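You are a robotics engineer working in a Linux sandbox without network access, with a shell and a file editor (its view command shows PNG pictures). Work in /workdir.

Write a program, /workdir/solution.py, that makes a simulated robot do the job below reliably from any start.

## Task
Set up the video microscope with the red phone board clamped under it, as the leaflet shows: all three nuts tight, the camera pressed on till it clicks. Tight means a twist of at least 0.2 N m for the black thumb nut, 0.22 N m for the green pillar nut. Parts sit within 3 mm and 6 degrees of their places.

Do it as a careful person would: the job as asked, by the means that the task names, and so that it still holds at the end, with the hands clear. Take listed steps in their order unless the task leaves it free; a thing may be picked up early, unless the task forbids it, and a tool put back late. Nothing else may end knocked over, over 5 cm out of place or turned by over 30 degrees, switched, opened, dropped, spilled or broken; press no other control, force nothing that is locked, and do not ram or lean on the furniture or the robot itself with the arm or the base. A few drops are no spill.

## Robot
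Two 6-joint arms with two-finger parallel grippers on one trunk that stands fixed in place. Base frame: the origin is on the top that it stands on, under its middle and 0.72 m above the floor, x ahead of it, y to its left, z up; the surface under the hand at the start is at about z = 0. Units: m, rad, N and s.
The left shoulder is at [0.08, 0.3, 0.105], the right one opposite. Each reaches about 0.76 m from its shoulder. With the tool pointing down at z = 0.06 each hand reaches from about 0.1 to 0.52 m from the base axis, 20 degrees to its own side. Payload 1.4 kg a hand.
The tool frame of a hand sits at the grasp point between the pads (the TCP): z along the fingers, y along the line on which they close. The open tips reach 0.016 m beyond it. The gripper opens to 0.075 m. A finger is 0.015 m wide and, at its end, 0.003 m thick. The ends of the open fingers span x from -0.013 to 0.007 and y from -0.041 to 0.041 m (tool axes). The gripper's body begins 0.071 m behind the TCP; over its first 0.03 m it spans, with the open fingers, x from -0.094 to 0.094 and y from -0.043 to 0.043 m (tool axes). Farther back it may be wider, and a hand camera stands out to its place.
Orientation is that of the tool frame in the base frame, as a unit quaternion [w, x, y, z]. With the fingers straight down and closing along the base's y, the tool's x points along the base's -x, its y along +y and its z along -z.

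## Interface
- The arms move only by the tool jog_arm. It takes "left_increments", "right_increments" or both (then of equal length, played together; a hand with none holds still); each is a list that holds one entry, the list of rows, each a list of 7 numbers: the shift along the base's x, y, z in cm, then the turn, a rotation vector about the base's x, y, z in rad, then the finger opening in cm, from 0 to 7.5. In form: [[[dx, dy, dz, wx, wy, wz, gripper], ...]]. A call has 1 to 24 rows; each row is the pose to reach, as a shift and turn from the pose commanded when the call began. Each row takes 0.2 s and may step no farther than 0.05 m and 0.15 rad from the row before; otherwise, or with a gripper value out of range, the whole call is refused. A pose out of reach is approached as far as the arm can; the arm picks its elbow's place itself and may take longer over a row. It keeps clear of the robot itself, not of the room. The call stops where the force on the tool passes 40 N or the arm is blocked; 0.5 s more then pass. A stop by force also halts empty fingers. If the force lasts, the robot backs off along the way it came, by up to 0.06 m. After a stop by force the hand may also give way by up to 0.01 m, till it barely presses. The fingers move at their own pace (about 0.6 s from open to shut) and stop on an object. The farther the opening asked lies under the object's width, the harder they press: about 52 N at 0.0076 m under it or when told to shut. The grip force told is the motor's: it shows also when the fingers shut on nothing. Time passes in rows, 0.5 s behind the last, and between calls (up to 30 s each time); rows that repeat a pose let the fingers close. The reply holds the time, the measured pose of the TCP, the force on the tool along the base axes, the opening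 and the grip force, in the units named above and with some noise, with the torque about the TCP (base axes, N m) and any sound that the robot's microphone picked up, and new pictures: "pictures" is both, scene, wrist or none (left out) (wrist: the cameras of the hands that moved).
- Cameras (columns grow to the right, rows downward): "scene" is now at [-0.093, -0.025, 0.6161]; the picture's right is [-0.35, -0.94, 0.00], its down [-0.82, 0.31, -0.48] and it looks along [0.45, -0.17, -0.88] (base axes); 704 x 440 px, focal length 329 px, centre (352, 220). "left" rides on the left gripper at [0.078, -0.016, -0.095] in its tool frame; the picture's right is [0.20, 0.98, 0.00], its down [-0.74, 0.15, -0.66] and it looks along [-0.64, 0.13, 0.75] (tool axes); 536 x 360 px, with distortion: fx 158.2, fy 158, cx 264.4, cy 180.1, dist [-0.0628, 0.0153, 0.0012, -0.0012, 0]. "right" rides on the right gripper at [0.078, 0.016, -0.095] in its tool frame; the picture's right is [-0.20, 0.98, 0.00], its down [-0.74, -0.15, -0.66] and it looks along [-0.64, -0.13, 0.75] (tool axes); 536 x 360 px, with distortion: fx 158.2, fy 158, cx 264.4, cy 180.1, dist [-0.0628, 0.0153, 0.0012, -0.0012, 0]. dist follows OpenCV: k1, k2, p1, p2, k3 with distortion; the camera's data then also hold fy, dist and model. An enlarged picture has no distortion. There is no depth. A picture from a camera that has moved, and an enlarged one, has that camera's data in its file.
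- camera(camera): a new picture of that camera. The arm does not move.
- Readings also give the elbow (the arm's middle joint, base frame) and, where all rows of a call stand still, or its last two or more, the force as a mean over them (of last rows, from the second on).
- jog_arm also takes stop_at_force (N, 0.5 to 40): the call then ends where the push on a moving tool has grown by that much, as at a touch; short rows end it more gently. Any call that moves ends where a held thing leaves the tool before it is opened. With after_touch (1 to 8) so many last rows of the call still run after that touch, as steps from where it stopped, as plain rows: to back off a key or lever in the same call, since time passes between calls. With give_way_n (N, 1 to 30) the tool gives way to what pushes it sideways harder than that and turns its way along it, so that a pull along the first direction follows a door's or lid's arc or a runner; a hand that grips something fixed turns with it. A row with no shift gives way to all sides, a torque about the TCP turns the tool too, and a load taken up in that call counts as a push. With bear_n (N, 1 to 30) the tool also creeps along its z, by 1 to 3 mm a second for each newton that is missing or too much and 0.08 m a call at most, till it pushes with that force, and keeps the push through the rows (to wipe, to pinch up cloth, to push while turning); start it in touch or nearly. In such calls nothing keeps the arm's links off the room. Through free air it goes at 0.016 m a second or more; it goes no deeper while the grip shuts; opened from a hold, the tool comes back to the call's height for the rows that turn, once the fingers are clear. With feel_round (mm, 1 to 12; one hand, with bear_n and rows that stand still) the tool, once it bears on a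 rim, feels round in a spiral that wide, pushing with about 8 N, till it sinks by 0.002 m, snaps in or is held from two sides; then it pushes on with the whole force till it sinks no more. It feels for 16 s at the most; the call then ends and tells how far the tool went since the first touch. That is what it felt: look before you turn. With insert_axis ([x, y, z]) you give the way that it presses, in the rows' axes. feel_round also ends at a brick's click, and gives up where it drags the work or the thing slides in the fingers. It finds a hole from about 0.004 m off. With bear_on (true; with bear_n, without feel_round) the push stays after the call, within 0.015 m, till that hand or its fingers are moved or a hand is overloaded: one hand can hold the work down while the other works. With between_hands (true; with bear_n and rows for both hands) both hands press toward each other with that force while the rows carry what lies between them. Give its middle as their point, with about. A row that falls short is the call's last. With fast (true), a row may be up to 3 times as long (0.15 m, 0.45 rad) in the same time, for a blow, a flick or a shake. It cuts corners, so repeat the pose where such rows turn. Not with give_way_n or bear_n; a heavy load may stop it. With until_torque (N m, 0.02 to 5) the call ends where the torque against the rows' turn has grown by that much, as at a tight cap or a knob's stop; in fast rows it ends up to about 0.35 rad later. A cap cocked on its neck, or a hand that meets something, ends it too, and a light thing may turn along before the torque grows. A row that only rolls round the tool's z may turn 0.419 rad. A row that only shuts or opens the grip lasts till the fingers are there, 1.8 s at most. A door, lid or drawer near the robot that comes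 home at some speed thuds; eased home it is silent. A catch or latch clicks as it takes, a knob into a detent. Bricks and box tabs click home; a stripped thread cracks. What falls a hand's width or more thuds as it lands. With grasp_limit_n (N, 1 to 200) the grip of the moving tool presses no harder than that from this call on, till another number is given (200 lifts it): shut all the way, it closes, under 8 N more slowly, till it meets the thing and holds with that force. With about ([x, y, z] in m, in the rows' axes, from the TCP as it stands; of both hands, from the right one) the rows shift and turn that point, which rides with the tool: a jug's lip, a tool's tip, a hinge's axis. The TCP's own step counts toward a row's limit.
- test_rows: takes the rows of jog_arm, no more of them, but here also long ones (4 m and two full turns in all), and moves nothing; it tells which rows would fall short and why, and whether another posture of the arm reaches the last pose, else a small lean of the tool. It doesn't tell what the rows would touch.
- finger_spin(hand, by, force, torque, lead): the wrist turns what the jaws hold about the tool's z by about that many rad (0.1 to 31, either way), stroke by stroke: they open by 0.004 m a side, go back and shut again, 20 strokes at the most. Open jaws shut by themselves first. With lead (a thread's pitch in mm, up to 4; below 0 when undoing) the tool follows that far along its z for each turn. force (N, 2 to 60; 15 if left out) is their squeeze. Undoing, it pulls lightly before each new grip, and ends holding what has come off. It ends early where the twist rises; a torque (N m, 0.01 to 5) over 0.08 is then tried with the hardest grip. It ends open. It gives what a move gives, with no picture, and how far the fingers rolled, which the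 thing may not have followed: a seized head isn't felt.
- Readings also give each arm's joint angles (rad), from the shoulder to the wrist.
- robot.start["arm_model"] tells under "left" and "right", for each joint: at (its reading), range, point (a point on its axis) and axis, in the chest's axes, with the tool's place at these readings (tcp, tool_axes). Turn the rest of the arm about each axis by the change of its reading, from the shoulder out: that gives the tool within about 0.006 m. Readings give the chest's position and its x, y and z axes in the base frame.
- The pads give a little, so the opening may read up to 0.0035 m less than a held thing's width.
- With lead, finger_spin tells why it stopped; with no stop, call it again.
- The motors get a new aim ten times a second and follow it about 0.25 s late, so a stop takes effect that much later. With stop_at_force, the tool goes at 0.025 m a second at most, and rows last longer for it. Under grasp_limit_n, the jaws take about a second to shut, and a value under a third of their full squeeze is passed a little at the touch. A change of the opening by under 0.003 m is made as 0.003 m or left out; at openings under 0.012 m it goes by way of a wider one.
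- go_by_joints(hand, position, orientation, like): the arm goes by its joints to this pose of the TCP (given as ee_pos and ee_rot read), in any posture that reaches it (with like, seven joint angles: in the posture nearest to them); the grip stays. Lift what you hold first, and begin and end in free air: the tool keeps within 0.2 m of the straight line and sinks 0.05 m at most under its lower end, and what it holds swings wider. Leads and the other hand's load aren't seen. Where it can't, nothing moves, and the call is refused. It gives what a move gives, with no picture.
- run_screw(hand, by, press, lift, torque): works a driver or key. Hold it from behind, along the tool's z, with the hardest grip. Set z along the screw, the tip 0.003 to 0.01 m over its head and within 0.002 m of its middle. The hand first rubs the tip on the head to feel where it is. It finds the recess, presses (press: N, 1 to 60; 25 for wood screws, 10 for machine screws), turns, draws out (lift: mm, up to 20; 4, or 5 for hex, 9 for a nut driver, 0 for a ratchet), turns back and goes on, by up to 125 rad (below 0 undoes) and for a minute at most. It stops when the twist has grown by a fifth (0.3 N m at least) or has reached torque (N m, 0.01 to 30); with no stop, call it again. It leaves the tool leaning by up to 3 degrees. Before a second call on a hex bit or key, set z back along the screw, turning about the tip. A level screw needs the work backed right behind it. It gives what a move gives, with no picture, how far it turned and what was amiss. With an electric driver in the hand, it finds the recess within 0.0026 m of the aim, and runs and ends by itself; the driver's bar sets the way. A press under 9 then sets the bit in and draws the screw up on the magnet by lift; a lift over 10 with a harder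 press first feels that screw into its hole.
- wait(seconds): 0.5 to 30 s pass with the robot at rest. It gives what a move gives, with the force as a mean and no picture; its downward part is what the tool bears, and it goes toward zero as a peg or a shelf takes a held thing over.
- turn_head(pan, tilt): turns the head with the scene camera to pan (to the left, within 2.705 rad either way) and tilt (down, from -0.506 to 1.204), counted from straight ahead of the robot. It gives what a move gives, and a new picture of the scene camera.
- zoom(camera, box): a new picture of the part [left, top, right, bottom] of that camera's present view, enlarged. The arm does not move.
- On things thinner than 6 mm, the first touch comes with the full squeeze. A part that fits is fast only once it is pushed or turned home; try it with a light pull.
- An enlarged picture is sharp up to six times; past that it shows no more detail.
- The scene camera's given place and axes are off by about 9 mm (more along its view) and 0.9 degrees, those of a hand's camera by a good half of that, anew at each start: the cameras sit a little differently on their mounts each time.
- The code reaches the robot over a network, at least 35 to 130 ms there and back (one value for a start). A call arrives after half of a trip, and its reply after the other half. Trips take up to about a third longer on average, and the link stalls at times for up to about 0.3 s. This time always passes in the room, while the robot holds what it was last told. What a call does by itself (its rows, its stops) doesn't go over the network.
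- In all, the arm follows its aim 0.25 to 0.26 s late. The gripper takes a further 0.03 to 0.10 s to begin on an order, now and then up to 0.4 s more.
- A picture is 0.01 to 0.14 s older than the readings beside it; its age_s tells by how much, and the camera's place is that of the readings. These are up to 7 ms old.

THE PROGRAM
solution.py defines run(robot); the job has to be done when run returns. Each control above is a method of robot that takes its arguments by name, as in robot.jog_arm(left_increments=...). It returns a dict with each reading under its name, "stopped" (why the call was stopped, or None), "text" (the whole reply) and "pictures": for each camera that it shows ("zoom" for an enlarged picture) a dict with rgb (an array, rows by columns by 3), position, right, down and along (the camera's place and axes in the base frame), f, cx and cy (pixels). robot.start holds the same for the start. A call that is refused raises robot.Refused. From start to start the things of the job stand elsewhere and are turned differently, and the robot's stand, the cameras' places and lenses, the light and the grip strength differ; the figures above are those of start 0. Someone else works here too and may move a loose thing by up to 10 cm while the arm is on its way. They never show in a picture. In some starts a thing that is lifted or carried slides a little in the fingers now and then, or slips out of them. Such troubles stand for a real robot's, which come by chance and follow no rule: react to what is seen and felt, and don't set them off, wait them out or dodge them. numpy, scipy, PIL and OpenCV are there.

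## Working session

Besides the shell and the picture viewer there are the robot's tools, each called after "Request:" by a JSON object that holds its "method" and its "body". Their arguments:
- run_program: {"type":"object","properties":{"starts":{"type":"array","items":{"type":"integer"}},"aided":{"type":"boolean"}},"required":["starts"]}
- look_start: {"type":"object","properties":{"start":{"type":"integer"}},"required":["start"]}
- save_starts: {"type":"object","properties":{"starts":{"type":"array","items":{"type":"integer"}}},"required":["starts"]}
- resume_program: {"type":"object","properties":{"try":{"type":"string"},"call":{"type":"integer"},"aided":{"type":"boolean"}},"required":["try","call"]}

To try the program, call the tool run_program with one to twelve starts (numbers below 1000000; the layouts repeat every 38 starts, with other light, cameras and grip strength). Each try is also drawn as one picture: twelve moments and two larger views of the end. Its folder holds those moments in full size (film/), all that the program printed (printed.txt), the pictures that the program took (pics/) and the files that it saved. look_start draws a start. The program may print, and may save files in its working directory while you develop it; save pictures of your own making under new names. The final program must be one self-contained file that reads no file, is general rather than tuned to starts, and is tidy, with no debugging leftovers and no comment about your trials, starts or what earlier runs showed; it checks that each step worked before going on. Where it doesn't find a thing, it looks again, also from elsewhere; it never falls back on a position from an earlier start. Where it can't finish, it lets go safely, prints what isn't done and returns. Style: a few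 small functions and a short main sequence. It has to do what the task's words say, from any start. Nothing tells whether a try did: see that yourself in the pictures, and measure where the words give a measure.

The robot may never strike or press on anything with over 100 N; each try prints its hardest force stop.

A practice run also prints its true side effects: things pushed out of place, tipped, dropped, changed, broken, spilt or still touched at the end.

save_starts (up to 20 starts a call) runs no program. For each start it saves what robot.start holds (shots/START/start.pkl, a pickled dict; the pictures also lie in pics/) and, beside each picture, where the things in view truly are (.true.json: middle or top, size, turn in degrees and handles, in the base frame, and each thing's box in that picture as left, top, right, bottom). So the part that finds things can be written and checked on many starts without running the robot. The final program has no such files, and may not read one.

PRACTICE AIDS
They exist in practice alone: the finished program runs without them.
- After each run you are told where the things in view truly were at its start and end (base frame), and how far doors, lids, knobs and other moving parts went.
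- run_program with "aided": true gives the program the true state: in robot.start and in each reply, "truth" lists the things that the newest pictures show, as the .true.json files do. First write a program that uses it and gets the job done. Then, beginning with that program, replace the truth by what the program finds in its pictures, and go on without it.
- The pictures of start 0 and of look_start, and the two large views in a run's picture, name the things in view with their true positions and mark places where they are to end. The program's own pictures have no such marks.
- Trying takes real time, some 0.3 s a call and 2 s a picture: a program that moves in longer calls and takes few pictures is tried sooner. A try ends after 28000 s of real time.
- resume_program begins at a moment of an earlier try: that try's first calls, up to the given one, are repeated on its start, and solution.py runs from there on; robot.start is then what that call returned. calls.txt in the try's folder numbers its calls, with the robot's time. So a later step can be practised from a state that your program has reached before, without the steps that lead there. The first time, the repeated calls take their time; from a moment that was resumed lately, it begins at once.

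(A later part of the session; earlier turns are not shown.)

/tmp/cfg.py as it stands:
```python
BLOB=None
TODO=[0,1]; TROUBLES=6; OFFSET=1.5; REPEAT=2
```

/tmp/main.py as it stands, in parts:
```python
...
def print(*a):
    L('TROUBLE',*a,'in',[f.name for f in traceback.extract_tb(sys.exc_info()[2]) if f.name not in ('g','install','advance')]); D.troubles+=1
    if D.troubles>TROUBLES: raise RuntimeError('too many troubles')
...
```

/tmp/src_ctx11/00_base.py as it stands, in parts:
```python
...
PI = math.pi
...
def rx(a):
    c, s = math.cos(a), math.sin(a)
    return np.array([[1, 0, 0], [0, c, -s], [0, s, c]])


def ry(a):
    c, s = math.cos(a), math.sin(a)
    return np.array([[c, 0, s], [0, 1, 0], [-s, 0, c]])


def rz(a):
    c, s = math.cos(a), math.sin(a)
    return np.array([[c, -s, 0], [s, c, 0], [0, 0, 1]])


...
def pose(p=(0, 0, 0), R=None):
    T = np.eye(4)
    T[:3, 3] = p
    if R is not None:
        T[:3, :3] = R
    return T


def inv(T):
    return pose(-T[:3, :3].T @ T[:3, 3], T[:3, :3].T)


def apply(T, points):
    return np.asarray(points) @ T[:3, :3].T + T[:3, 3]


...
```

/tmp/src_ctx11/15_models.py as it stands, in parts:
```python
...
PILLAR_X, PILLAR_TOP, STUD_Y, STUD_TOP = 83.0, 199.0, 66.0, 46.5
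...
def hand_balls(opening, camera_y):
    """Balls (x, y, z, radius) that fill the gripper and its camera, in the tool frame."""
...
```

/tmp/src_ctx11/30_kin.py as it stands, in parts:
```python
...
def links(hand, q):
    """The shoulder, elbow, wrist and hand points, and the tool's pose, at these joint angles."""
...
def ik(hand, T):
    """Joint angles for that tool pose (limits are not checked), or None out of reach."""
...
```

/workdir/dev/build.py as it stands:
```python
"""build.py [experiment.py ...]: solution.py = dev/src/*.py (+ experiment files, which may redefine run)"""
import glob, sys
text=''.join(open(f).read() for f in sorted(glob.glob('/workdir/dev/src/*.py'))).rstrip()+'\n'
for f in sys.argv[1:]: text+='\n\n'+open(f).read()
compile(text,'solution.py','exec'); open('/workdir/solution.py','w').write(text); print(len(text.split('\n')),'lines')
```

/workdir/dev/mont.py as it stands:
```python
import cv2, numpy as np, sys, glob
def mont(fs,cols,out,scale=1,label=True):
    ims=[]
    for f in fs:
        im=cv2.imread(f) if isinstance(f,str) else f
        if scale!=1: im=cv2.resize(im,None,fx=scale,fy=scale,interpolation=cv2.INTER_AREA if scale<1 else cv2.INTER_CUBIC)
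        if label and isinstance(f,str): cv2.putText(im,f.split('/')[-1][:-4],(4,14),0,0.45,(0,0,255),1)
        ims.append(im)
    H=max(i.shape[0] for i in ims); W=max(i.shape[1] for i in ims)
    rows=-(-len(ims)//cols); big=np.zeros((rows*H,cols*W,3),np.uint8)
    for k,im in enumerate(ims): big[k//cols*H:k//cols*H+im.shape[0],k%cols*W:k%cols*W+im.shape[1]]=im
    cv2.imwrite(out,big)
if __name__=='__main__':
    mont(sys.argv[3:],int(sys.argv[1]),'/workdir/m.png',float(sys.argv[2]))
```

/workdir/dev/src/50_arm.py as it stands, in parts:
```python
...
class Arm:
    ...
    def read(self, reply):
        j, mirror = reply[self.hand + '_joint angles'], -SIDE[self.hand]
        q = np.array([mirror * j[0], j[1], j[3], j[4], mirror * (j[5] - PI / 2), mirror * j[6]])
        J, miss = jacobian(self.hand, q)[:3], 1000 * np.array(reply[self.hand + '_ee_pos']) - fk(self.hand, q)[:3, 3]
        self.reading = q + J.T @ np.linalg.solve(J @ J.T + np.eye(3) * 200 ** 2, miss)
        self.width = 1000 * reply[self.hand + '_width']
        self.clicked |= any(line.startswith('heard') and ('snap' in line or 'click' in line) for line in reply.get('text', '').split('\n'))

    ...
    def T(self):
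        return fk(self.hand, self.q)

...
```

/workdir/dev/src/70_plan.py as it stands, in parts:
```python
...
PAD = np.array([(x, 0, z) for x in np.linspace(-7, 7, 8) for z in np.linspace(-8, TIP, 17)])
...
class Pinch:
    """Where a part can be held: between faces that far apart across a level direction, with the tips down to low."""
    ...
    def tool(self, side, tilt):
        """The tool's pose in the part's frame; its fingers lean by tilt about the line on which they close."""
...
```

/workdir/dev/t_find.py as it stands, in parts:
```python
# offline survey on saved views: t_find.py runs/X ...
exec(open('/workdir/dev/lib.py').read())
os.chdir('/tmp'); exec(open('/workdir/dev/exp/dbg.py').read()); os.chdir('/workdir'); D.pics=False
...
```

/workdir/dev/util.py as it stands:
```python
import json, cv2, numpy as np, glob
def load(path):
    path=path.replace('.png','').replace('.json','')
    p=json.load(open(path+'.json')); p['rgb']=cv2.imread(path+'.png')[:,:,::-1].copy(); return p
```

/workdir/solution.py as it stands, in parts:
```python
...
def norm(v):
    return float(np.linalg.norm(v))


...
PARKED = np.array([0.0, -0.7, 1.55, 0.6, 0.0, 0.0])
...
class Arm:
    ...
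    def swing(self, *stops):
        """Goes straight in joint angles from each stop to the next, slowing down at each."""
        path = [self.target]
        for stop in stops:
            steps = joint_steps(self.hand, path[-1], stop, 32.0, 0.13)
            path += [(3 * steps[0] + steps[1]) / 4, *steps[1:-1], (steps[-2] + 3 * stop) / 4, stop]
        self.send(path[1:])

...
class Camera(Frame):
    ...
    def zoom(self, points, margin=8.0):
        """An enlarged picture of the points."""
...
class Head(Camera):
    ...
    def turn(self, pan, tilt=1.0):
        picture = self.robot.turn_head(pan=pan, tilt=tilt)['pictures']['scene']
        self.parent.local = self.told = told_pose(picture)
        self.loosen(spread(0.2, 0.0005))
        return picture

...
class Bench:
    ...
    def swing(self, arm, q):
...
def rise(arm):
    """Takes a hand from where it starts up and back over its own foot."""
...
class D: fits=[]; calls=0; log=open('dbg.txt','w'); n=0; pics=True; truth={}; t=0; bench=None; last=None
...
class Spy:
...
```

```bash
cd /workdir; grep STAND runs/040_start16/dbg.txt runs/041_start1/dbg.txt runs/043_start1/dbg.txt runs/043_start16/dbg.txt; sed -n 168,184p runs/040_start16/dbg.txt | cut -c1-220; sed -n 158,170p runs/041_start1/dbg.txt | cut -c1-220; sed -n 144,160p runs/043_start1/dbg.txt | cut -c1-220; sed -n 178,192p runs/043_start16/dbg.txt | cut -c1-220; cat dev/lib.py | head -30; cat dev/plans.sh
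```

```text
runs/040_start16/dbg.txt:[53 82s] STAND [276. 112.] 0
runs/041_start1/dbg.txt:[56 92s] STAND [ 277. -382.] 0
runs/043_start1/dbg.txt:[55 92s] STAND [ 277. -382.] 0
runs/043_start16/dbg.txt:[55 94s] STAND [276. 113.] 0
[132 203s] see#95 s stand: ok sc 0.91 n 318 moved (0.1 0.1 0.1 | -0.1 -0.1 -0.0) sd (0.2 0.2 0.2 | 0.2 0.2 0.2) px/mm 2.8
[132 203s] see#96 s teal cradle: ok sc 0.88 n 296 moved (-0.3 -0.3 0.1 | 0.1 -0.0 -0.1) sd (0.2 0.2 0.3 | 0.2 0.2 0.2) px/mm 2.6
[132 203s] see#97 s red phone board: ok sc 0.96 n 459 moved (0.1 -0.1 0.1 | -0.0 -0.3 0.0) sd (0.2 0.2 0.3 | 0.2 0.3 0.2) px/mm 2.7
[132 203s] see#98 s left gold clamp: ok sc 0.88 n 48 moved (0.1 0.2 0.2 | 0.1 -0.1 0.2) sd (0.2 0.3 0.4 | 0.3 0.3 0.3) px/mm 2.7
[133 206s]   settle l 1 calls, miss (-0.2 1.0 -0.3 | 0.0 0.2 0.1) F [-0.4 -0.3 -0.4] sag 
[134 212s] WIGGLE clamp ros (0.0 -0.4 19.1 | -0.1 -0.1 0.2) level 23.9 rest 0.0 F [ 0.4 -0.3  0.4]
[135 213s]     slide: off (0.6 -0.8 11.3 | -0.2 -0.1 0.1) aim [-0.5  0.4 -2.2] F [-1.2  0.   0.3] T  w 19.3
[136 214s] TEXT jog_arm ['the left forearm leant on something, up to 4 N']
[136 214s]     slide: off (0.7 -0.9 4.9 | -0.2 -0.1 0.1) aim [-0.1  0.1 -3.6] F [-0.7  0.2  0.7] T  w 19.3
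[137 215s] TEXT jog_arm ['the left forearm leant on something, up to 4 N']
[137 215s]     slide: off (0.7 -1.3 3.6 | -0.1 -0.4 -0.0) aim [ 0.1  0.4 -6.6] F [-0.3  0.4  1. ] T  w 19.3
[138 220s] TEXT jog_arm ['the left forearm leant on something, up to 5 N']
[138 220s] ROCK clamp ros (-0.0 -0.7 0.4 | 0.3 -0.2 0.2) level 23.9 rest 0.0 F [-1.9  0.1  0. ]
[138 220s]    SLIDE 4 drop 0
[140 223s]   grip (28,) width 28.3 squeeze 0.0
[142 224s] see#99 l stand: ok sc 0.91 n 341 moved (-1.4 0.1 -0.2 | 0.2 0.2 -0.2) sd (1.1 1.0 0.7 | 0.3 0.3 0.3) px/mm 1.3
[142 224s] see#100 l left gold clamp: ok sc 0.84 n 92 moved (-0.1 0.6 2.0 | 0.7 -0.7 0.5) sd (0.7 0.7 1.2 | 1.2 1.2 1.2) px/mm 1.2
[139 261s] see#90 l red phone board: ok sc 0.71 n 339 moved (0.2 0.7 -1.4 | -0.2 -0.5 -0.4) sd (1.0 0.9 0.7 | 0.4 0.4 0.4) px/mm 2.7
[140 261s] see#91 s stand: ok sc 0.82 n 313 moved (-0.1 0.1 0.3 | -0.0 -0.1 -0.1) sd (0.2 0.2 0.2 | 0.2 0.2 0.2) px/mm 3.0
[140 261s] see#92 s teal cradle: ok sc 0.97 n 220 moved (-0.0 -0.1 0.0 | 0.1 -0.1 -0.1) sd (0.2 0.2 0.2 | 0.2 0.2 0.2) px/mm 2.8
[140 261s] see#93 s red phone board: ok sc 0.67 n 145 moved (-0.1 -0.4 -0.1 | -0.1 -0.3 -0.1) sd (0.2 0.5 0.3 | 0.2 0.3 0.3) px/mm 2.8
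[141 261s] see#94 r stand: ok sc 0.84 n 365 moved (0.4 -0.2 -1.1 | -0.0 -0.2 -0.2) sd (0.2 0.3 0.3 | 0.2 0.2 0.2) px/mm 4.6
[141 261s] see#95 r teal cradle: ok sc 0.94 n 194 moved (-0.0 -0.0 -0.2 | 0.2 0.0 -0.1) sd (0.2 0.2 0.2 | 0.2 0.2 0.2) px/mm 2.8
[141 261s] see#96 r red phone board: ok sc 0.82 n 429 moved (-0.1 -0.2 0.5 | 0.3 -0.1 0.2) sd (0.1 0.2 0.2 | 0.2 0.3 0.2) px/mm 2.9
[142 265s] TEXT jog_arm ['the right forearm leant on something, up to 6 N']
[143 270s] TEXT jog_arm ['the right forearm leant on something, up to 9 N']
[143 270s] WIGGLE board ros (3.0 0.5 2.0 | -0.3 -0.7 0.6) level 2.0 rest 1.9 F [-0.9 -0.8  4.1]
[143 270s]    SLIDE 0 drop 0
[145 272s]   grip (48,) width 47.9 squeeze 0.1
[147 273s] see#97 r teal cradle: ok sc 0.89 n 264 moved (-0.5 -0.8 0.4 | 0.0 0.0 -0.1) sd (1.5 1.1 0.9 | 0.3 0.4 0.3) px/mm 2.5
[117 201s] see#79 s teal cradle: ok sc 0.97 n 182 moved (-0.6 -1.1 -2.5 | -0.6 -0.4 -0.3) sd (0.3 0.5 1.1 | 0.5 0.8 0.3) px/mm 1.4
[120 208s] see#80 s stand: ok sc 0.93 n 647 moved (-0.0 -0.0 -0.1 | -0.0 -0.1 -0.0) sd (0.2 0.2 0.3 | 0.2 0.2 0.2) px/mm 1.5
[120 208s] see#81 s teal cradle: ok sc 0.95 n 156 moved (0.9 2.0 -1.4 | 1.0 -0.0 -0.2) sd (0.7 0.7 1.2 | 1.2 1.2 1.2) px/mm 1.3
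[121 208s] RESULT teal cradle False (0.9 1.9 -1.4 | 1.0 -0.0 -0.2) TRUE [16. 27.]
[121 208s] PUSH [ 0. 52.] 1.9
[123 211s]   grip (13,) width 13.2 squeeze 0.1
[125 217s] see#82 r stand: ok sc 0.89 n 351 moved (-1.5 -0.9 -0.8 | 0.1 0.2 -0.1) sd (3.9 2.7 2.3 | 0.6 0.8 0.7) px/mm 1.3
[126 220s] TEXT jog_arm ['the right forearm leant on something, up to 12 N']
[127 222s] TEXT jog_arm ['the right forearm leant on something, up to 17 N']
[128 224s] TEXT jog_arm ['the right forearm leant on something, up to 19 N']
[128 224s]   settle r 3 calls, miss (3.6 -1.3 10.0 | -0.8 -1.8 0.8) F [-8.   1.7  3.5] sag [ -3.  25.  20. -36. -10.  30.]
[129 224s] see#83 r stand: ok sc 0.89 n 345 moved (-0.3 0.7 -0.5 | 0.1 0.1 0.0) sd (1.0 0.9 0.6 | 0.3 0.3 0.3) px/mm 1.4
[130 227s] TEXT jog_arm ['the right forearm leant on something, up to 29 N']
[131 229s] TEXT jog_arm ['the right forearm leant on something, up to 26 N']
[132 232s] TEXT jog_arm ['the right forearm leant on something, up to 24 N']
[132 232s]   settle r 3 calls, miss (3.3 -2.0 14.4 | -1.0 -2.2 1.4) F [-11.4   1.5   5. ] sag [ -2.  25.  20. -60. -26.  30.]
[133 234s] TEXT jog_arm ['the right forearm leant on something, up to 22 N']
[153 225s] see#111 s stand: ok sc 0.92 n 641 moved (0.0 -0.0 -0.0 | -0.0 -0.0 0.1) sd (0.2 0.2 0.3 | 0.2 0.2 0.2) px/mm 1.6
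[153 225s] see#112 s teal cradle: ok sc 0.98 n 208 moved (-0.7 3.3 -1.2 | 0.7 0.3 -0.1) sd (0.3 0.7 0.4 | 0.3 0.4 0.3) px/mm 1.5
[154 225s] see#113 r stand: ok sc 0.92 n 371 moved (0.2 -0.1 -0.0 | -0.1 0.1 0.1) sd (0.1 0.3 0.2 | 0.2 0.2 0.2) px/mm 1.2
[154 225s] see#114 r teal cradle: ok sc 0.96 n 113 moved (2.1 0.7 -2.6 | -0.4 -0.3 0.1) sd (0.9 0.5 1.6 | 0.5 0.4 0.3) px/mm 1.1
[155 225s] RESULT teal cradle False (0.5 4.0 1.7 | 2.2 0.2 -0.6) TRUE [16. 27.]
[155 225s] PUSH [ 0. 52.] 4.0
[158 232s]   grip (13,) width 13.3 squeeze 0.1
[160 238s] see#115 l stand: ok sc 0.93 n 321 moved (2.4 2.2 -0.4 | 0.3 -0.3 -0.2) sd (3.7 3.3 2.5 | 0.7 0.7 0.7) px/mm 1.3
[161 241s]   settle l 1 calls, miss (-0.1 -0.3 -0.4 | 0.1 0.0 -0.1) F [-0.2  0.1  0. ] sag 
[162 241s] see#116 l stand: ok sc 0.93 n 303 moved (-0.7 -0.6 0.1 | -0.0 -0.0 -0.2) sd (1.2 1.1 0.8 | 0.3 0.3 0.4) px/mm 1.5
[163 243s] TEXT jog_arm ['the left forearm leant on something, up to 6 N']
[163 243s]   settle l 1 calls, miss (-0.2 -1.0 -0.1 | 0.1 0.0 -0.1) F [ 0.7  0.2 -0.5] sag 
[164 246s]     pushed l (-0.8 1.4 0.1 | 0.1 0.0 -0.1) F [-1.3  0.7  0.6]
[165 247s]     pushed l (-1.3 1.7 0.3 | 0.1 -0.1 -0.2) F [-0.8  0.2 -0.2]
[168 250s] see#117 l stand: ok sc 0.92 n 331 moved (-0.5 0.7 -0.4 | 0.1 0.1 -0.0) sd (1.5 1.4 1.0 | 0.3 0.3 0.4) px/mm 1.3
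import glob, pickle, json, sys, os
sys.path.insert(0,'/workdir/dev')
for _f in sorted(glob.glob('/workdir/dev/src/*.py')): exec(compile(open(_f).read(),_f,'exec'))
from mont import mont
from util import load
np.set_printoptions(precision=2,suppress=True,linewidth=170)
def overlay(view,items,others=(),up=1,gamma=1):
    im=np.clip(255*(np.clip(view.rgb,0,255)/255)**gamma,0,255).astype('u1')[:,:,::-1].copy()
    if up!=1: im=cv2.resize(im,None,fx=up,fy=up,interpolation=cv2.INTER_CUBIC)
    for k,(shape,T) in enumerate(items):
        e=Edges(view,shape,T,[it for j,it in enumerate(items) if j!=k]+list(others))
        if len(e.local)==0: continue
        px,off,w=e.peaks(T,5); good=(w*np.exp(-0.5*(off/1.3)**2)).max(1)>0.3
        for u,g in zip(px,good):
            u=(u+0.5)*up-0.5
            cv2.circle(im,(int(round(u[0])),int(round(u[1]))),0 if up==1 else 1,(0,255,0) if g else (0,0,255),-1)
    return im
def shift_search(view,shape,T,others=(),rng=40):
    e=Edges(view,shape,T,others,most=150); px,_=e.jacobian(T)
    g=np.arange(-rng,rng+1,2.0); S=np.stack(np.meshgrid(g,g),-1).reshape(-1,2)
    r=e.response(px[:,None]+S[None],2.0,1.5); sc=(r*r/(1+r*r)).mean(0); return S[sc.argmax()],sc.max()
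def bundle(make,par,obs,free,its=4,par_sig=2.0,reach=5,verbose=True):
    """obs: list of [views, T, prior, cov, others]; fits poses and parameters"""
    par=dict(par); par0=dict(par)
    for it in range(its):
        sh=make(par); D=[]
        for k in free:
            q=dict(par); q[k]+=1e-4; s2=make(q); D.append((s2.points-sh.points)/1e-4 if s2.points.shape==sh.points.shape else sh.points*0)
        D=np.array(D); n=len(free); H=np.eye(n)/par_sig**2; g=np.array([(par0[k]-par[k]) for k in free])/par_sig**2; sc=[]
        for o in obs:
#!/bin/bash
# plans.sh N... : dry runs, two at a time
cd /workdir; export OMP_NUM_THREADS=1
printf '%s\n' "$@" | xargs -P2 -I{} sh -c 'python3 dev/t_plan.py {} 2>&1 | tail -4 > /tmp/plan_{}.txt'
for n in "$@"; do cat /tmp/plan_$n.txt; done
```

View /workdir/start0/pics/000_scene.png

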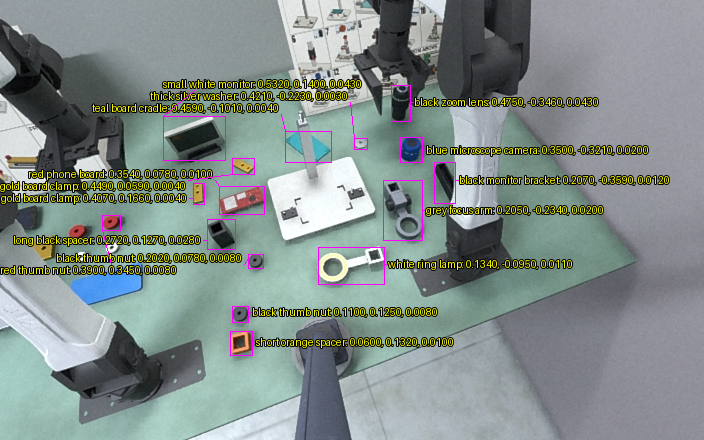

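```bash
cd /workdir; cat > /tmp/w.py <<'E'
exec(open('/workdir/dev/lib.py').read())
def rep(hand,T,stand,label):
    q=ik(hand,T); sh,el,wr,root,_=links(hand,q); R=rz(q[0])@ry(q[1]+q[2]+q[3])
    top=apply(stand,[PILLAR_X,0,PILLAR_TOP])
    print(label,'q',q.round(2),'top in link4 frame about root',(R.T@(top-root)).round(1), 'link5', ((R@rx(q[4])).T@(top-root)).round(1))
st=pose((276,112,0)); 
for side in (1,-1):
    for h in (11,4.9,0): rep('left',st@pose((0,66,22.6+h))@Pinch(20,1,8).tool(side,0),st,f'040_16 clamp side {side} h {h}')
st=pose((277,-382,0))
for side in (1,-1):
    for h in (4,2): rep('right',st@pose((0,0,21.5+h))@Pinch(40,-1.5,1.7).tool(side,0),st,f'041_1 board side {side} h {h}')
for (st,hand,d,hs) in ((pose((277,-382,0)),'right',1.9,(18,14,10)),(pose((276,113,0)),'left',4.0,(8,0))):
  low=22.9-16.5; way=np.array([0,-1,0]); point=np.array([0,52,0])
  for side in (1,-1):
    pinch=Pinch(13,low,low+2.5); tool=pinch.tool(side,0); pad=apply(tool,PAD); reach=(pad[pad[:,2]<pinch.high]@way).max()
    for h in hs: rep(hand,st@pose((0,0,16.5+h))@pose(-(d+4)*way)@pose(point-reach*way)@tool,st,f'push side {side} h {h}')
E
python3 /tmp/w.py
```

```text
040_16 clamp side 1 h 11 q [-0.35 -0.12  2.24  1.02 -0.   -1.92] top in link4 frame about root [-115.4  -75.3   17.9] link5 [-115.4  -75.3   17.9]
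040_16 clamp side 1 h 4.9 q [-0.35 -0.11  2.25  1.   -0.   -1.92] top in link4 frame about root [-115.4  -75.3   11.8] link5 [-115.4  -75.3   11.8]
040_16 clamp side 1 h 0 q [-0.35 -0.1   2.27  0.97 -0.   -1.92] top in link4 frame about root [-115.4  -75.3    6.9] link5 [-115.4  -75.3    6.9]
040_16 clamp side -1 h 11 q [-0.66  0.05  2.08  1.02  0.    0.92] top in link4 frame about root [-79.2  33.1  17.9] link5 [-79.2  33.1  17.9]
040_16 clamp side -1 h 4.9 q [-0.66  0.06  2.09  0.99  0.    0.92] top in link4 frame about root [-79.2  33.1  11.8] link5 [-79.2  33.1  11.8]
040_16 clamp side -1 h 0 q [-0.66  0.06  2.11  0.97  0.    0.92] top in link4 frame about root [-79.2  33.1   6.9] link5 [-79.2  33.1   6.9]
041_1 board side 1 h 4 q [-0.17 -0.14  2.3   0.98 -0.   -1.74] top in link4 frame about root [-89.3 -29.    7.3] link5 [-89.3 -29.    7.3]
041_1 board side 1 h 2 q [-0.17 -0.14  2.31  0.97 -0.   -1.74] top in link4 frame about root [-89.3 -29.    5.3] link5 [-89.3 -29.    5.3]
041_1 board side -1 h 4 q [-0.53 -0.02  2.19  0.97  0.    1.04] top in link4 frame about root [-49.7  79.7   7.3] link5 [-49.7  79.7   7.3]
041_1 board side -1 h 2 q [-0.53 -0.02  2.2   0.96  0.    1.04] top in link4 frame about root [-49.7  79.7   5.3] link5 [-49.7  79.7   5.3]
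push side 1 h 18 q [ 0.12 -0.17  2.25  1.06 -0.   -1.45] top in link4 frame about root [ -69.  -118.3   24.2] link5 [ -69.  -118.3   24.2]
push side 1 h 14 q [ 0.12 -0.16  2.27  1.04 -0.   -1.45] top in link4 frame about root [ -69.  -118.3   20.2] link5 [ -69.  -118.3   20.2]
push side 1 h 10 q [ 0.12 -0.16  2.28  1.02 -0.   -1.45] top in link4 frame about root [ -69.  -118.3   16.2] link5 [ -69.  -118.3   16.2]
push side -1 h 18 q [-0.27 -0.14  2.23  1.05  0.    1.3 ] top in link4 frame about root [-85.6   2.4  24.2] link5 [-85.6   2.4  24.2]
push side -1 h 14 q [-0.27 -0.14  2.24  1.04  0.    1.3 ] top in link4 frame about root [-85.6   2.4  20.2] link5 [-85.6   2.4  20.2]
push side -1 h 10 q [-0.27 -0.13  2.26  1.02  0.    1.3 ] top in link4 frame about root [-85.6   2.4  16.2] link5 [-85.6   2.4  16.2]
push side 1 h 8 q [-0.34 -0.11  2.25  1.01 -0.   -1.91] top in link4 frame about root [-115.1  -77.2   14.2] link5 [-115.1  -77.2   14.2]
push side 1 h 0 q [-0.34 -0.1   2.27  0.97 -0.   -1.91] top in link4 frame about root [-115.1  -77.2    6.2] link5 [-115.1  -77.2    6.2]
push side -1 h 8 q [-0.65  0.05  2.09  1.    0.    0.92] top in link4 frame about root [-80.   31.9  14.2] link5 [-80.   31.9  14.2]
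push side -1 h 0 q [-0.65  0.06  2.12  0.97  0.    0.92] top in link4 frame about root [-80.   31.9   6.2] link5 [-80.   31.9   6.2]
```

```bash
cd /workdir; cat dev/go.py; cat > dev/exp/wrist.py <<'E'
def run(robot):
    robot=Spy(robot); D.bench=None; bench=Bench(robot)
    for a in bench.arms: rise(a)
    arm=bench.arms[1]; out=[]
    for k,q in enumerate(([0.0,-0.1,1.5,0.9,0,0],[1.0,-0.2,1.5,0.9,0,0],[1.1,-0.2,1.3,1.3,0,0],[1.1,-0.3,1.6,0.3,0.8,0])):
        arm.swing(np.array(q)); q=arm.q
        sh,el,wr,root,T=links('right',q); R=rz(q[0])@ry(q[1]+q[2]+q[3])
        pts=root+np.array(list(product((-110,110),repeat=3)))
        way=root-bench.head.T[:3,3]; bench.head.turn(math.atan2(way[1],way[0]),float(math.atan2(-way[2],norm(way[:2]))))
        v=bench.head.zoom(pts,0)
        out.append(dict(rgb=v.rgb,f=v.f,centre=v.centre,T=v.T,q=q))
    pickle.dump(out,open('w.pkl','wb'))
    arm.swing(PARKED)
E
python3 dev/go.py wrist ""; tail -3 solution.py
```

```text
"""go.py MAIN 'python settings' [checkpoint file]"""
import sys,base64,subprocess,re
t='BLOB=None\n'
if len(sys.argv)>3: t=f"BLOB={base64.b64encode(open(sys.argv[3],'rb').read())!r}\nCALL={re.findall(r'_(\d+)\.z',sys.argv[3])[0]}\n"
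open('/tmp/cfg.py','w').write(t+sys.argv[2]+'\n')
open('/tmp/main.py','w').write(open(f'/workdir/dev/exp/{sys.argv[1]}.py').read().replace('exec(MAIN1)',open('/workdir/dev/exp/main1.py').read()))
subprocess.run(['python3','/workdir/dev/build.py','/workdir/dev/exp/dbg.py','/tmp/main.py','/tmp/cfg.py'])
2500 lines

BLOB=None
```

Request:
{"method": "run_program", "body": {"starts": [0], "aided": true}}

```text
start 0: the program ran to its end; ended at 30 s after 17 calls; force stops 0; side effects: none; picture: runs/044_start0/film.png
truly, at the start (base frame, m): teal board cradle middle [0.459, -0.101, 0.004], turned -153.0 degrees; red phone board middle [0.354, 0.078, 0.01], turned -87.0 degrees; gold board clamp middle [0.449, 0.059, 0.004], turned -140.0 degrees; gold board clamp middle [0.407, 0.166, 0.004], turned -5.0 degrees; long black spacer middle [0.272, 0.127, 0.028], turned 99.0 degrees; short orange spacer middle [0.06, 0.132, 0.01], turned -96.0 degrees; white ring lamp middle [0.134, -0.095, 0.011], turned 176.0 degrees; grey focus arm middle [0.205, -0.234, 0.02], turned -90.0 degrees; black zoom lens middle [0.475, -0.346, 0.043], turned -148.0 degrees; black monitor bracket middle [0.207, -0.359, 0.012], turned -4.0 degrees; thick silver washer middle [0.421, -0.223, 0.003], turned 121.0 degrees; small white monitor middle [0.532, 0.14, 0.043], turned -81.0 degrees; black thumb nut middle [0.202, 0.078, 0.008], turned -40.0 degrees; black thumb nut middle [0.11, 0.125, 0.008], turned 57.0 degrees; blue microscope camera middle [0.35, -0.321, 0.02], turned -67.0 degrees; red thumb nut middle [0.39, 0.345, 0.008], turned -90.0 degrees
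truly, at the end (base frame, m): teal board cradle middle [0.459, -0.101, 0.004], turned -153.0 degrees; red phone board middle [0.354, 0.078, 0.01], turned -87.0 degrees; gold board clamp middle [0.449, 0.059, 0.004], turned -140.0 degrees; gold board clamp middle [0.407, 0.166, 0.004], turned -5.0 degrees; long black spacer middle [0.272, 0.127, 0.028], turned 99.0 degrees; grey focus arm middle [0.205, -0.234, 0.02], turned -90.0 degrees; black zoom lens middle [0.475, -0.346, 0.043], turned -148.0 degrees; black monitor bracket middle [0.207, -0.359, 0.012], turned -4.0 degrees; thick silver washer middle [0.421, -0.223, 0.003], turned 121.0 degrees; small white monitor middle [0.532, 0.14, 0.043], turned -81.0 degrees; black thumb nut middle [0.202, 0.078, 0.008], turned -40.0 degrees; blue microscope camera middle [0.35, -0.321, 0.02], turned -67.0 degrees; green pillar nut middle [0.217, -0.459, 0.008], turned 144.0 degrees
```

```bash
cd /workdir; cat > /tmp/w2.py <<'E'
exec(open('/workdir/dev/lib.py').read())
out=pickle.load(open('/workdir/runs/044_start0/w.pkl','rb')); ims=[]
for o in out:
    im=(255*(np.clip(o['rgb'],0,255)/255)**0.6).astype('u1')[:,:,::-1].copy(); q=o['q']
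    def pr(P):
        v=apply(inv(o['T']),P); return v[...,:2]/v[...,2:]*o['f']+o['centre'], o['f']/v[...,2]
    sh,el,wr,root,T=links('right',q); R=rz(q[0])@ry(q[1]+q[2]+q[3])
    for x in (0,-30,-60,-92):
        c=np.array([root+R@[x,28*math.cos(a),28*math.sin(a)] for a in np.linspace(0,2*PI,40)]); cv2.polylines(im,[pr(c)[0].round().astype(np.int32)],True,(0,255,255),1)
    hb=hand_balls(75,16); balls=np.r_[np.c_[np.linspace(el,wr,6),np.linspace(55,42,6)],np.c_[apply(T,hb[:,:3]),hb[:,3]]]
    for b in balls:
        if b[3]>12:
            p,s=pr(b[:3]); cv2.circle(im,tuple(p.round().astype(int).tolist()),int(s*b[3]),(255,0,255),1)
    ims.append(im)
cv2.imwrite('/workdir/m.png',np.vstack([np.hstack(ims[:2]),np.hstack(ims[2:])]))
E
python3 /tmp/w2.py
```

```text
(no output)
```

View /workdir/m.png

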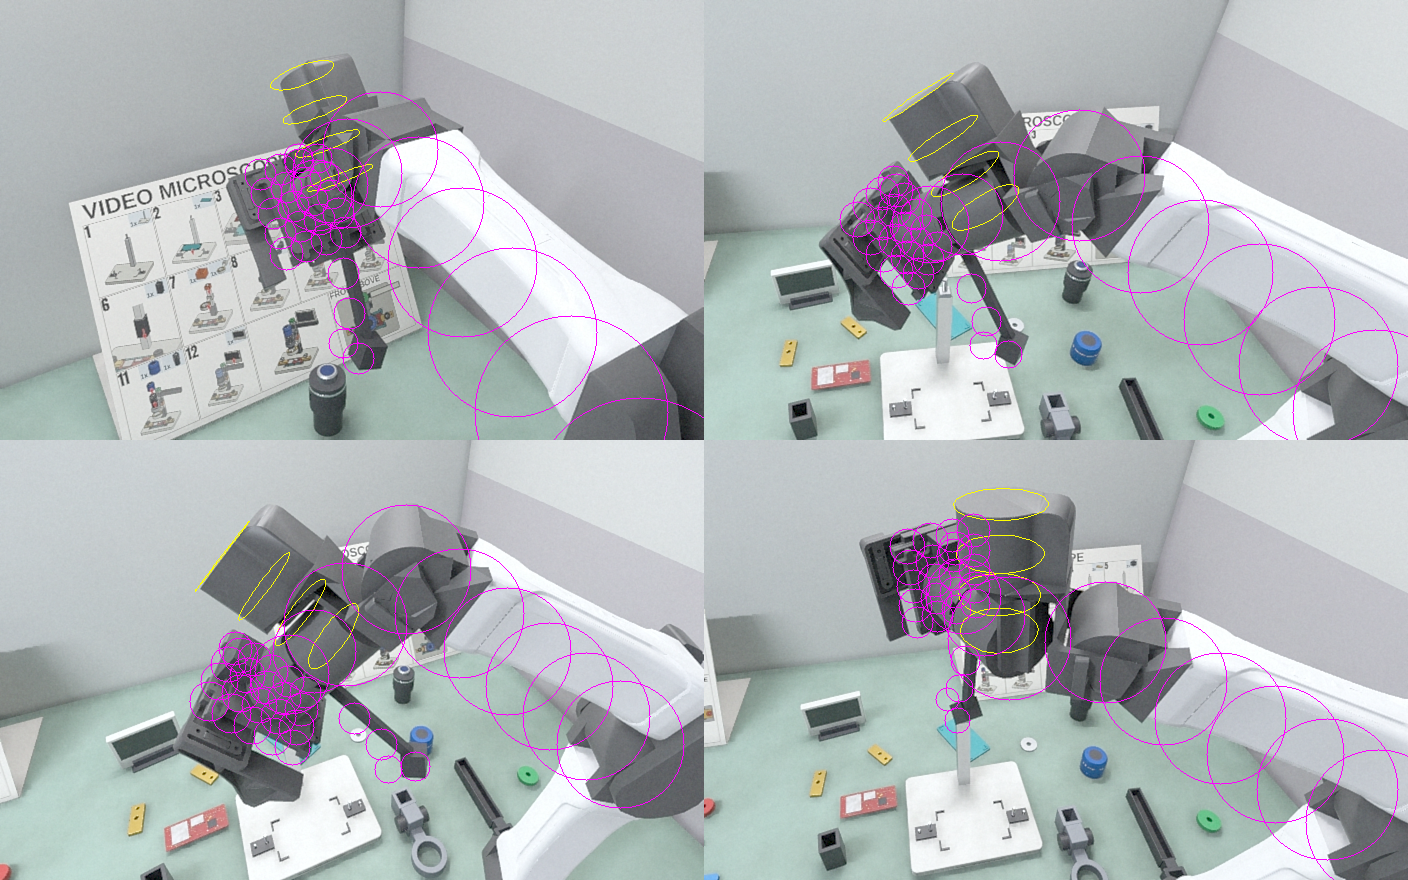

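```bash
cd /workdir; for r in 043_start5 042_start5; do echo == $r; n=$(grep -n "===== red phone" runs/$r/dbg.txt | head -1 | cut -d: -f1); sed -n "$n,+26p" runs/$r/dbg.txt | cut -c1-200; done; echo; grep -h -A12 "===== red phone" runs/04[0-3]*/dbg.txt | grep -E "grip \(0|=====" | cut -c1-120 | head -70
```

```text
== 043_start5
[198 301s] ===== red phone board right pinch 0 tilt 0 drop 0 sweep 0 cost 0.8  from [291.  33.   8.] cpu 0
[200 305s]   grip (53,) width 52.7 squeeze 0.1
[202 308s] see#129 r red phone board: ok sc 0.94 n 457 moved (-0.8 -2.7 -0.5 | -1.0 -0.2 0.3) sd (3.4 3.6 2.9 | 0.7 0.6 1.3) px/mm 2.8
[203 311s]   settle r 1 calls, miss (0.5 0.3 -1.1 | -0.1 -0.0 -0.2) F [0.4 1.3 0.4] sag 
[204 311s] see#130 r red phone board: ok sc 0.95 n 451 moved (-0.7 -0.1 -0.3 | -0.1 -0.2 0.2) sd (1.4 1.4 0.9 | 0.3 0.4 1.2) px/mm 2.8
[206 316s]   settle r 2 calls, miss (-0.4 0.4 0.7 | 0.1 -0.1 -0.3) F [ 0.3 -1.  -0.2] sag [ 0. -2. -2.  1.  1.  1.]
[207 318s]   grip (0, 200) width 11.8 squeeze 60.2
[207 318s] TROUBLE the fingers did not shut on the red phone board; trying again in ['fetch', 'take_hold']
[208 319s]   grip (53,) width 52.4 squeeze 0.1
[208 319s] ===== red phone board right pinch 0 tilt 20 drop 0 sweep 0 cost 1.0  from [291.  34.   8.] cpu 0
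[210 321s] see#131 r red phone board: ok sc 0.88 n 441 moved (-7.8 0.7 0.9 | 0.2 -0.1 -0.1) sd (3.4 3.5 3.0 | 0.7 0.6 1.4) px/mm 3.3
[211 324s]   settle r 1 calls, miss (0.0 0.1 -0.0 | -0.0 -0.1 0.0) F [0.3 0.3 0.1] sag 
[212 324s] see#132 r red phone board: ok sc 0.82 n 436 moved (-1.9 0.2 0.2 | -0.1 -0.5 0.2) sd (1.5 1.5 0.9 | 0.3 0.4 1.2) px/mm 3.3
[213 327s]   settle r 1 calls, miss (-0.7 0.9 0.3 | 0.0 -0.0 0.0) F [-0.7 -0.3 -0.1] sag 
[214 329s] MOVED red phone board [275.  24.   9.] [0.007, 0.012]
[214 329s]   grip (0, 200) width 11.5 squeeze 60.0
[214 329s] TROUBLE the fingers did not shut on the red phone board; trying again in ['fetch', 'take_hold']
[215 330s]   grip (53,) width 52.7 squeeze 0.1
[215 330s] ===== red phone board right pinch 0 tilt 40 drop 0 sweep 0 cost 1.3  from [286.  33.   8.] cpu 0
[217 332s] FAR #133 r red phone board 0.21/451 -> 0.67/301 (-8.7 6.2 -2.4 | -1.0 -13.8 -0.4)
[217 332s] see#133 r red phone board: ok sc 0.67 n 301 moved (-8.7 6.2 -2.4 | -1.0 -13.8 -0.4) sd (14.9 14.6 9.3 | 1.6 1.7 11.6) px/mm 4.7
[217 332s] TROUBLE the red phone board is not where it was; trying again in ['fetch', 'make_sure']
[217 332s] ===== red phone board right pinch 0 tilt 0 drop 0 sweep 0 cost 1.6  from [241.  33.   8.] cpu 0
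[219 336s] FAR #134 r red phone board 0.24/462 -> 0.88/420 (29.7 2.8 -1.6 | -3.6 -13.4 4.8)
[219 336s] see#134 r red phone board: ok sc 0.88 n 420 moved (29.7 2.8 -1.6 | -3.6 -13.4 4.8) sd (15.2 15.4 6.8 | 1.9 1.5 11.7) px/mm 2.7
[219 336s] TROUBLE the red phone board is not where it was; trying again in ['fetch', 'make_sure']
[219 336s] ===== red phone board left pinch 0 tilt 45 drop 0 sweep 0 cost 1.4  from [227.  42.   8.] cpu 0
== 042_start5
[123 208s] ===== red phone board right pinch 0 tilt 0 drop 0 sweep 0 cost 0.8  from [291.  32.   8.] cpu 0
[125 212s]   grip (53,) width 52.7 squeeze 0.1
[127 216s] see#81 r red phone board: ok sc 0.93 n 452 moved (-2.3 -1.9 0.4 | -1.0 -0.2 0.5) sd (3.4 3.6 2.9 | 0.7 0.6 1.3) px/mm 2.8
[128 218s]   settle r 1 calls, miss (-0.3 -1.1 -0.4 | 0.0 0.2 0.0) F [-0.4  0.6  0.2] sag 
[129 218s] see#82 r red phone board: ok sc 0.95 n 452 moved (-0.4 -0.3 0.0 | -0.1 -0.2 0.2) sd (1.4 1.4 0.9 | 0.3 0.4 1.2) px/mm 2.9
[130 221s]   settle r 1 calls, miss (-0.4 -0.6 -0.6 | -0.2 0.1 -0.0) F [-0.7 -0.2  0.5] sag 
[131 223s]   grip (0, 200) width 33.5 squeeze 60.1
[131 223s] TROUBLE the fingers did not shut on the red phone board; trying again in ['fetch', 'take_hold']
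[132 225s]   grip (53,) width 53.6 squeeze 0.2
[132 225s] ===== red phone board left pinch 0 tilt 20 drop 0 sweep 0 cost 1.0  from [291.  33.   8.] cpu 0
[136 234s]   grip (53,) width 53.0 squeeze 0.0
[138 239s] see#83 l red phone board: ok sc 0.95 n 277 moved (-10.0 3.0 -2.2 | -0.7 0.4 -0.1) sd (3.9 3.8 3.0 | 0.7 0.7 1.5) px/mm 3.2
[138 239s] TROUBLE the red phone board is not where it was; trying again in ['fetch', 'make_sure']
[138 239s] ===== red phone board right pinch 0 tilt 20 drop 0 sweep 0 cost 1.8  from [280.  40.   8.] cpu 0
[142 252s] see#84 r red phone board: ok sc 0.93 n 473 moved (12.1 -7.8 0.2 | 0.2 -0.7 -0.5) sd (5.8 5.5 3.2 | 0.7 0.7 2.0) px/mm 3.2
[143 255s]   settle r 1 calls, miss (0.4 -0.7 0.3 | 0.1 0.1 -0.1) F [ 0.5  0.  -0.1] sag 
[144 255s] see#85 r red phone board: ok sc 0.89 n 439 moved (0.3 0.1 -0.2 | 0.3 -0.1 -0.0) sd (1.5 1.4 0.9 | 0.3 0.4 1.2) px/mm 3.3
[147 262s]   settle r 3 calls, miss (-0.3 -0.4 -1.1 | 0.2 0.2 0.0) F [ 0.6 -0.4  0.3] sag [ 2. -1. -2.  1.  3. -1.]
[148 264s]   grip (0, 200) width 38.7 squeeze 60.4
[150 265s] see#86 r red phone board: ok sc 0.85 n 445 moved (-0.3 0.5 -0.2 | 0.5 0.6 -0.4) sd (0.2 0.7 1.0 | 1.1 0.4 0.4) px/mm 3.5
[151 265s] see#87 s red phone board: ok sc 0.89 n 243 moved (5.3 -1.1 1.9 | -0.5 -0.9 -1.3) sd (2.2 2.1 1.3 | 0.4 0.4 0.6) px/mm 3.2
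[151 265s] in hand (-1.3 0.2 -0.5 | -0.2 -0.1 0.5)
[154 280s] attend 378 mm 29 deg
[155 280s] see#88 l stand: ok sc 0.91 n 370 moved (-2.8 5.3 -7.7 | 1.3 -0.5 0.7) sd (5.2 4.6 6.1 | 0.8 0.6 0.7) px/mm 1.3
[156 280s] see#89 s stand: ok sc 0.92 n 461 moved (1.8 0.8 0.1 | -0.0 0.1 -1.5) sd (5.0 3.2 0.3 | 0.2 0.2 0.9) px/mm 1.5
[157 280s] see#90 r red phone board: ok sc 0.85 n 449 moved (-0.1 0.0 0.0 | 0.2 0.4 0.0) sd (0.2 0.5 0.6 | 0.8 0.3 0.3) px/mm 3.5
[158 280s] see#91 r stand: ok sc 0.90 n 186 moved (1.1 -1.5 2.0 | -0.1 -0.1 -0.1) sd (3.3 3.1 2.3 | 0.7 0.7 0.7) px/mm 4.0

[107 211s] ===== red phone board left pinch 0 tilt 0 drop 0 sweep 0 cost 0.9  from [293. 225.   8.] cpu 0
[116 230s]   grip (0, 200) width 38.8 squeeze 52.9
[85 142s] ===== red phone board left pinch 0 tilt 0 drop 0 sweep 0 cost 0.9  from [341. 199.   8.] cpu 0
[95 164s]   grip (0, 200) width 38.7 squeeze 57.2
[82 126s] ===== red phone board left pinch 0 tilt 10 drop 0 sweep 0 cost 1.0  from [379. 279.   8.] cpu 0
[92 149s]   grip (0, 200) width 38.6 squeeze 52.4
[90 150s] ===== red phone board right pinch 0 tilt -10s14 drop 0 sweep 0 cost 3.5  from [342.  79.   8.] cpu 0
[101 176s]   grip (0, 200) width 0.0 squeeze 38.5
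[102 178s] ===== red phone board left pinch 0 tilt 10s-14 drop 0 sweep 0 cost 3.9  from [341.  82.   8.] cpu 0
[112 196s] ===== left gold clamp right pinch 0 tilt 0 drop 0 sweep 0 cost 0.5  from [258.  54.  -0.] cpu 0
[83 138s] ===== red phone board left pinch 0 tilt 10 drop 0 sweep 0 cost 1.0  from [440. 121.   8.] cpu 0
[93 162s]   grip (0, 200) width 38.7 squeeze 60.0
[86 138s] ===== red phone board right pinch 0 tilt -10s14 drop 0 sweep 0 cost 3.5  from [328.  55.   8.] cpu 0
[98 166s]   grip (0, 200) width 38.9 squeeze 52.0
[105 200s] ===== red phone board left pinch 0 tilt 10 drop 0 sweep 0 cost 0.9  from [395. 112.   8.] cpu 0
[115 224s]   grip (0, 200) width 38.7 squeeze 59.4
[116 212s] ===== red phone board left pinch 0 tilt 10 drop 0 sweep 0 cost 0.9  from [309. 141.   8.] cpu 0
[125 233s]   grip (0, 200) width 38.7 squeeze 58.3
[94 162s] ===== red phone board left pinch 0 tilt 10 drop 0 sweep 0 cost 0.9  from [353.  74.   8.] cpu 0
[104 183s]   grip (0, 200) width 38.7 squeeze 52.0
[181 305s] ===== red phone board right pinch 0 tilt 10 drop 0 sweep 0 cost 1.8  from [276. -91.  23.] cpu 0
[189 321s]   grip (0, 200) width 38.7 squeeze 51.6
[111 214s] ===== red phone board right pinch 0 tilt 0 drop 0 sweep 0 cost 0.9  from [ 318. -164.    8.] cpu 0
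[122 240s]   grip (0, 200) width 38.9 squeeze 50.9
[97 157s] ===== red phone board right pinch 0 tilt 10 drop 0 sweep 0 cost 0.9  from [301.  82.   8.] cpu 0
[109 197s]   grip (0, 200) width 38.7 squeeze 51.8
[95 160s] ===== red phone board left pinch 0 tilt 0 drop 0 sweep 0 cost 0.9  from [341. 199.   8.] cpu 0
[104 181s]   grip (0, 200) width 38.7 squeeze 57.0
[221 363s] ===== red phone board right pinch 0 tilt 0 drop 0 sweep 0 cost 0.8  from [291.  32.   8.] cpu 0
[232 388s]   grip (0, 200) width 38.7 squeeze 59.7
[91 141s] ===== red phone board right pinch 0 tilt 0 drop 0 sweep 0 cost 0.9  from [358.  30.   8.] cpu 0
[100 161s]   grip (0, 200) width 39.0 squeeze 60.3
[92 152s] ===== red phone board left pinch 0 tilt 20 drop 0 sweep 0 cost 1.0  from [340. 114.   8.] cpu 0
[101 171s]   grip (0, 200) width 39.0 squeeze 54.2
[110 193s] ===== red phone board left pinch 0 tilt 10 drop 0 sweep 0 cost 0.9  from [308. 145.   8.] cpu 0
[120 214s]   grip (0, 200) width 38.7 squeeze 58.1
[101 183s] ===== red phone board left pinch 0 tilt 0 drop 0 sweep 0 cost 0.9  from [322. 225.   8.] cpu 0
[109 200s]   grip (0, 200) width 38.6 squeeze 49.8
[168 272s] ===== red phone board right pinch 0 tilt 0 drop 0 sweep 0 cost 1.0  from [275.  12.  22.] cpu 0
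[178 296s]   grip (0, 200) width 11.7 squeeze 50.5
[185 305s] ===== red phone board left pinch 0 tilt 0 drop 0 sweep 0 cost 0.8  from [273.  13.  23.] cpu 0
[196 328s]   grip (0, 200) width 38.6 squeeze 49.7
[316 485s] ===== red phone board right pinch 0 tilt 20 drop 0 sweep 0 cost 1.0  from [277.   9.  24.] cpu 0
[323 500s]   grip (0, 200) width 38.6 squeeze 49.8
[431 645s] ===== red phone board left pinch 0 tilt 20 drop 0 sweep 0 cost 1.3  from [275.  11.  23.] cpu 0
[437 659s]   grip (0, 200) width 38.6 squeeze 49.9
[495 725s] ===== red phone board right pinch 0 tilt 0 drop 0 sweep 0 cost 1.0  from [275.  10.  21.] cpu 0
[503 745s]   grip (0, 200) width 0.0 squeeze 38.7
[507 747s] ===== red phone board right pinch 0 tilt 0 drop 0 sweep 0 cost 1.1  from [276.  11.  21.] cpu 0
[513 756s]   grip (0, 200) width 11.7 squeeze 49.9
[122 213s] ===== red phone board left pinch 0 tilt 10 drop 0 sweep 0 cost 0.9  from [377. 110.   8.] cpu 0
[134 240s]   grip (0, 200) width 39.2 squeeze 58.6
[220 369s] ===== red phone board right pinch 0 tilt 0 drop 0 sweep 0 cost 1.0  from [276. -85.  23.] cpu 0
[229 388s]   grip (0, 200) width 11.8 squeeze 59.3
[236 397s] ===== red phone board right pinch 0 tilt 0 drop 0 sweep 0 cost 1.0  from [274. -85.  21.] cpu 0
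[242 410s]   grip (0, 200) width 38.6 squeeze 59.5
[360 563s] ===== red phone board left pinch 0 tilt 10 drop 0 sweep 0 cost 1.0  from [276. -85.  23.] cpu 0
[369 585s]   grip (0, 200) width 0.0 squeeze 42.9
[373 586s] ===== red phone board left pinch 0 tilt 10 drop 0 sweep 0 cost 1.0  from [275. -85.  22.] cpu 0
[381 601s]   grip (0, 200) width 38.6 squeeze 59.3
[486 742s] ===== red phone board right pinch 0 tilt 0 drop 0 sweep 0 cost 1.0  from [277. -86.  23.] cpu 0
[493 758s]   grip (0, 200) width 0.0 squeeze 45.5
[497 759s] ===== red phone board right pinch 0 tilt 10 drop 0 sweep 0 cost 1.2  from [275. -85.  21.] cpu 0
[503 769s]   grip (0, 200) width 0.0 squeeze 45.4
[123 208s] ===== red phone board right pinch 0 tilt 0 drop 0 sweep 0 cost 0.8  from [291.  32.   8.] cpu 0
[131 223s]   grip (0, 200) width 33.5 squeeze 60.1
[132 225s] ===== red phone board left pinch 0 tilt 20 drop 0 sweep 0 cost 1.0  from [291.  33.   8.] cpu 0
[138 239s] ===== red phone board right pinch 0 tilt 20 drop 0 sweep 0 cost 1.8  from [280.  40.   8.] cpu 0
[148 264s]   grip (0, 200) width 38.7 squeeze 60.4
[208 338s] ===== red phone board left pinch 0 tilt 20 drop 0 sweep 0 cost 1.1  from [ 180. -175.   21.] cpu 0
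```

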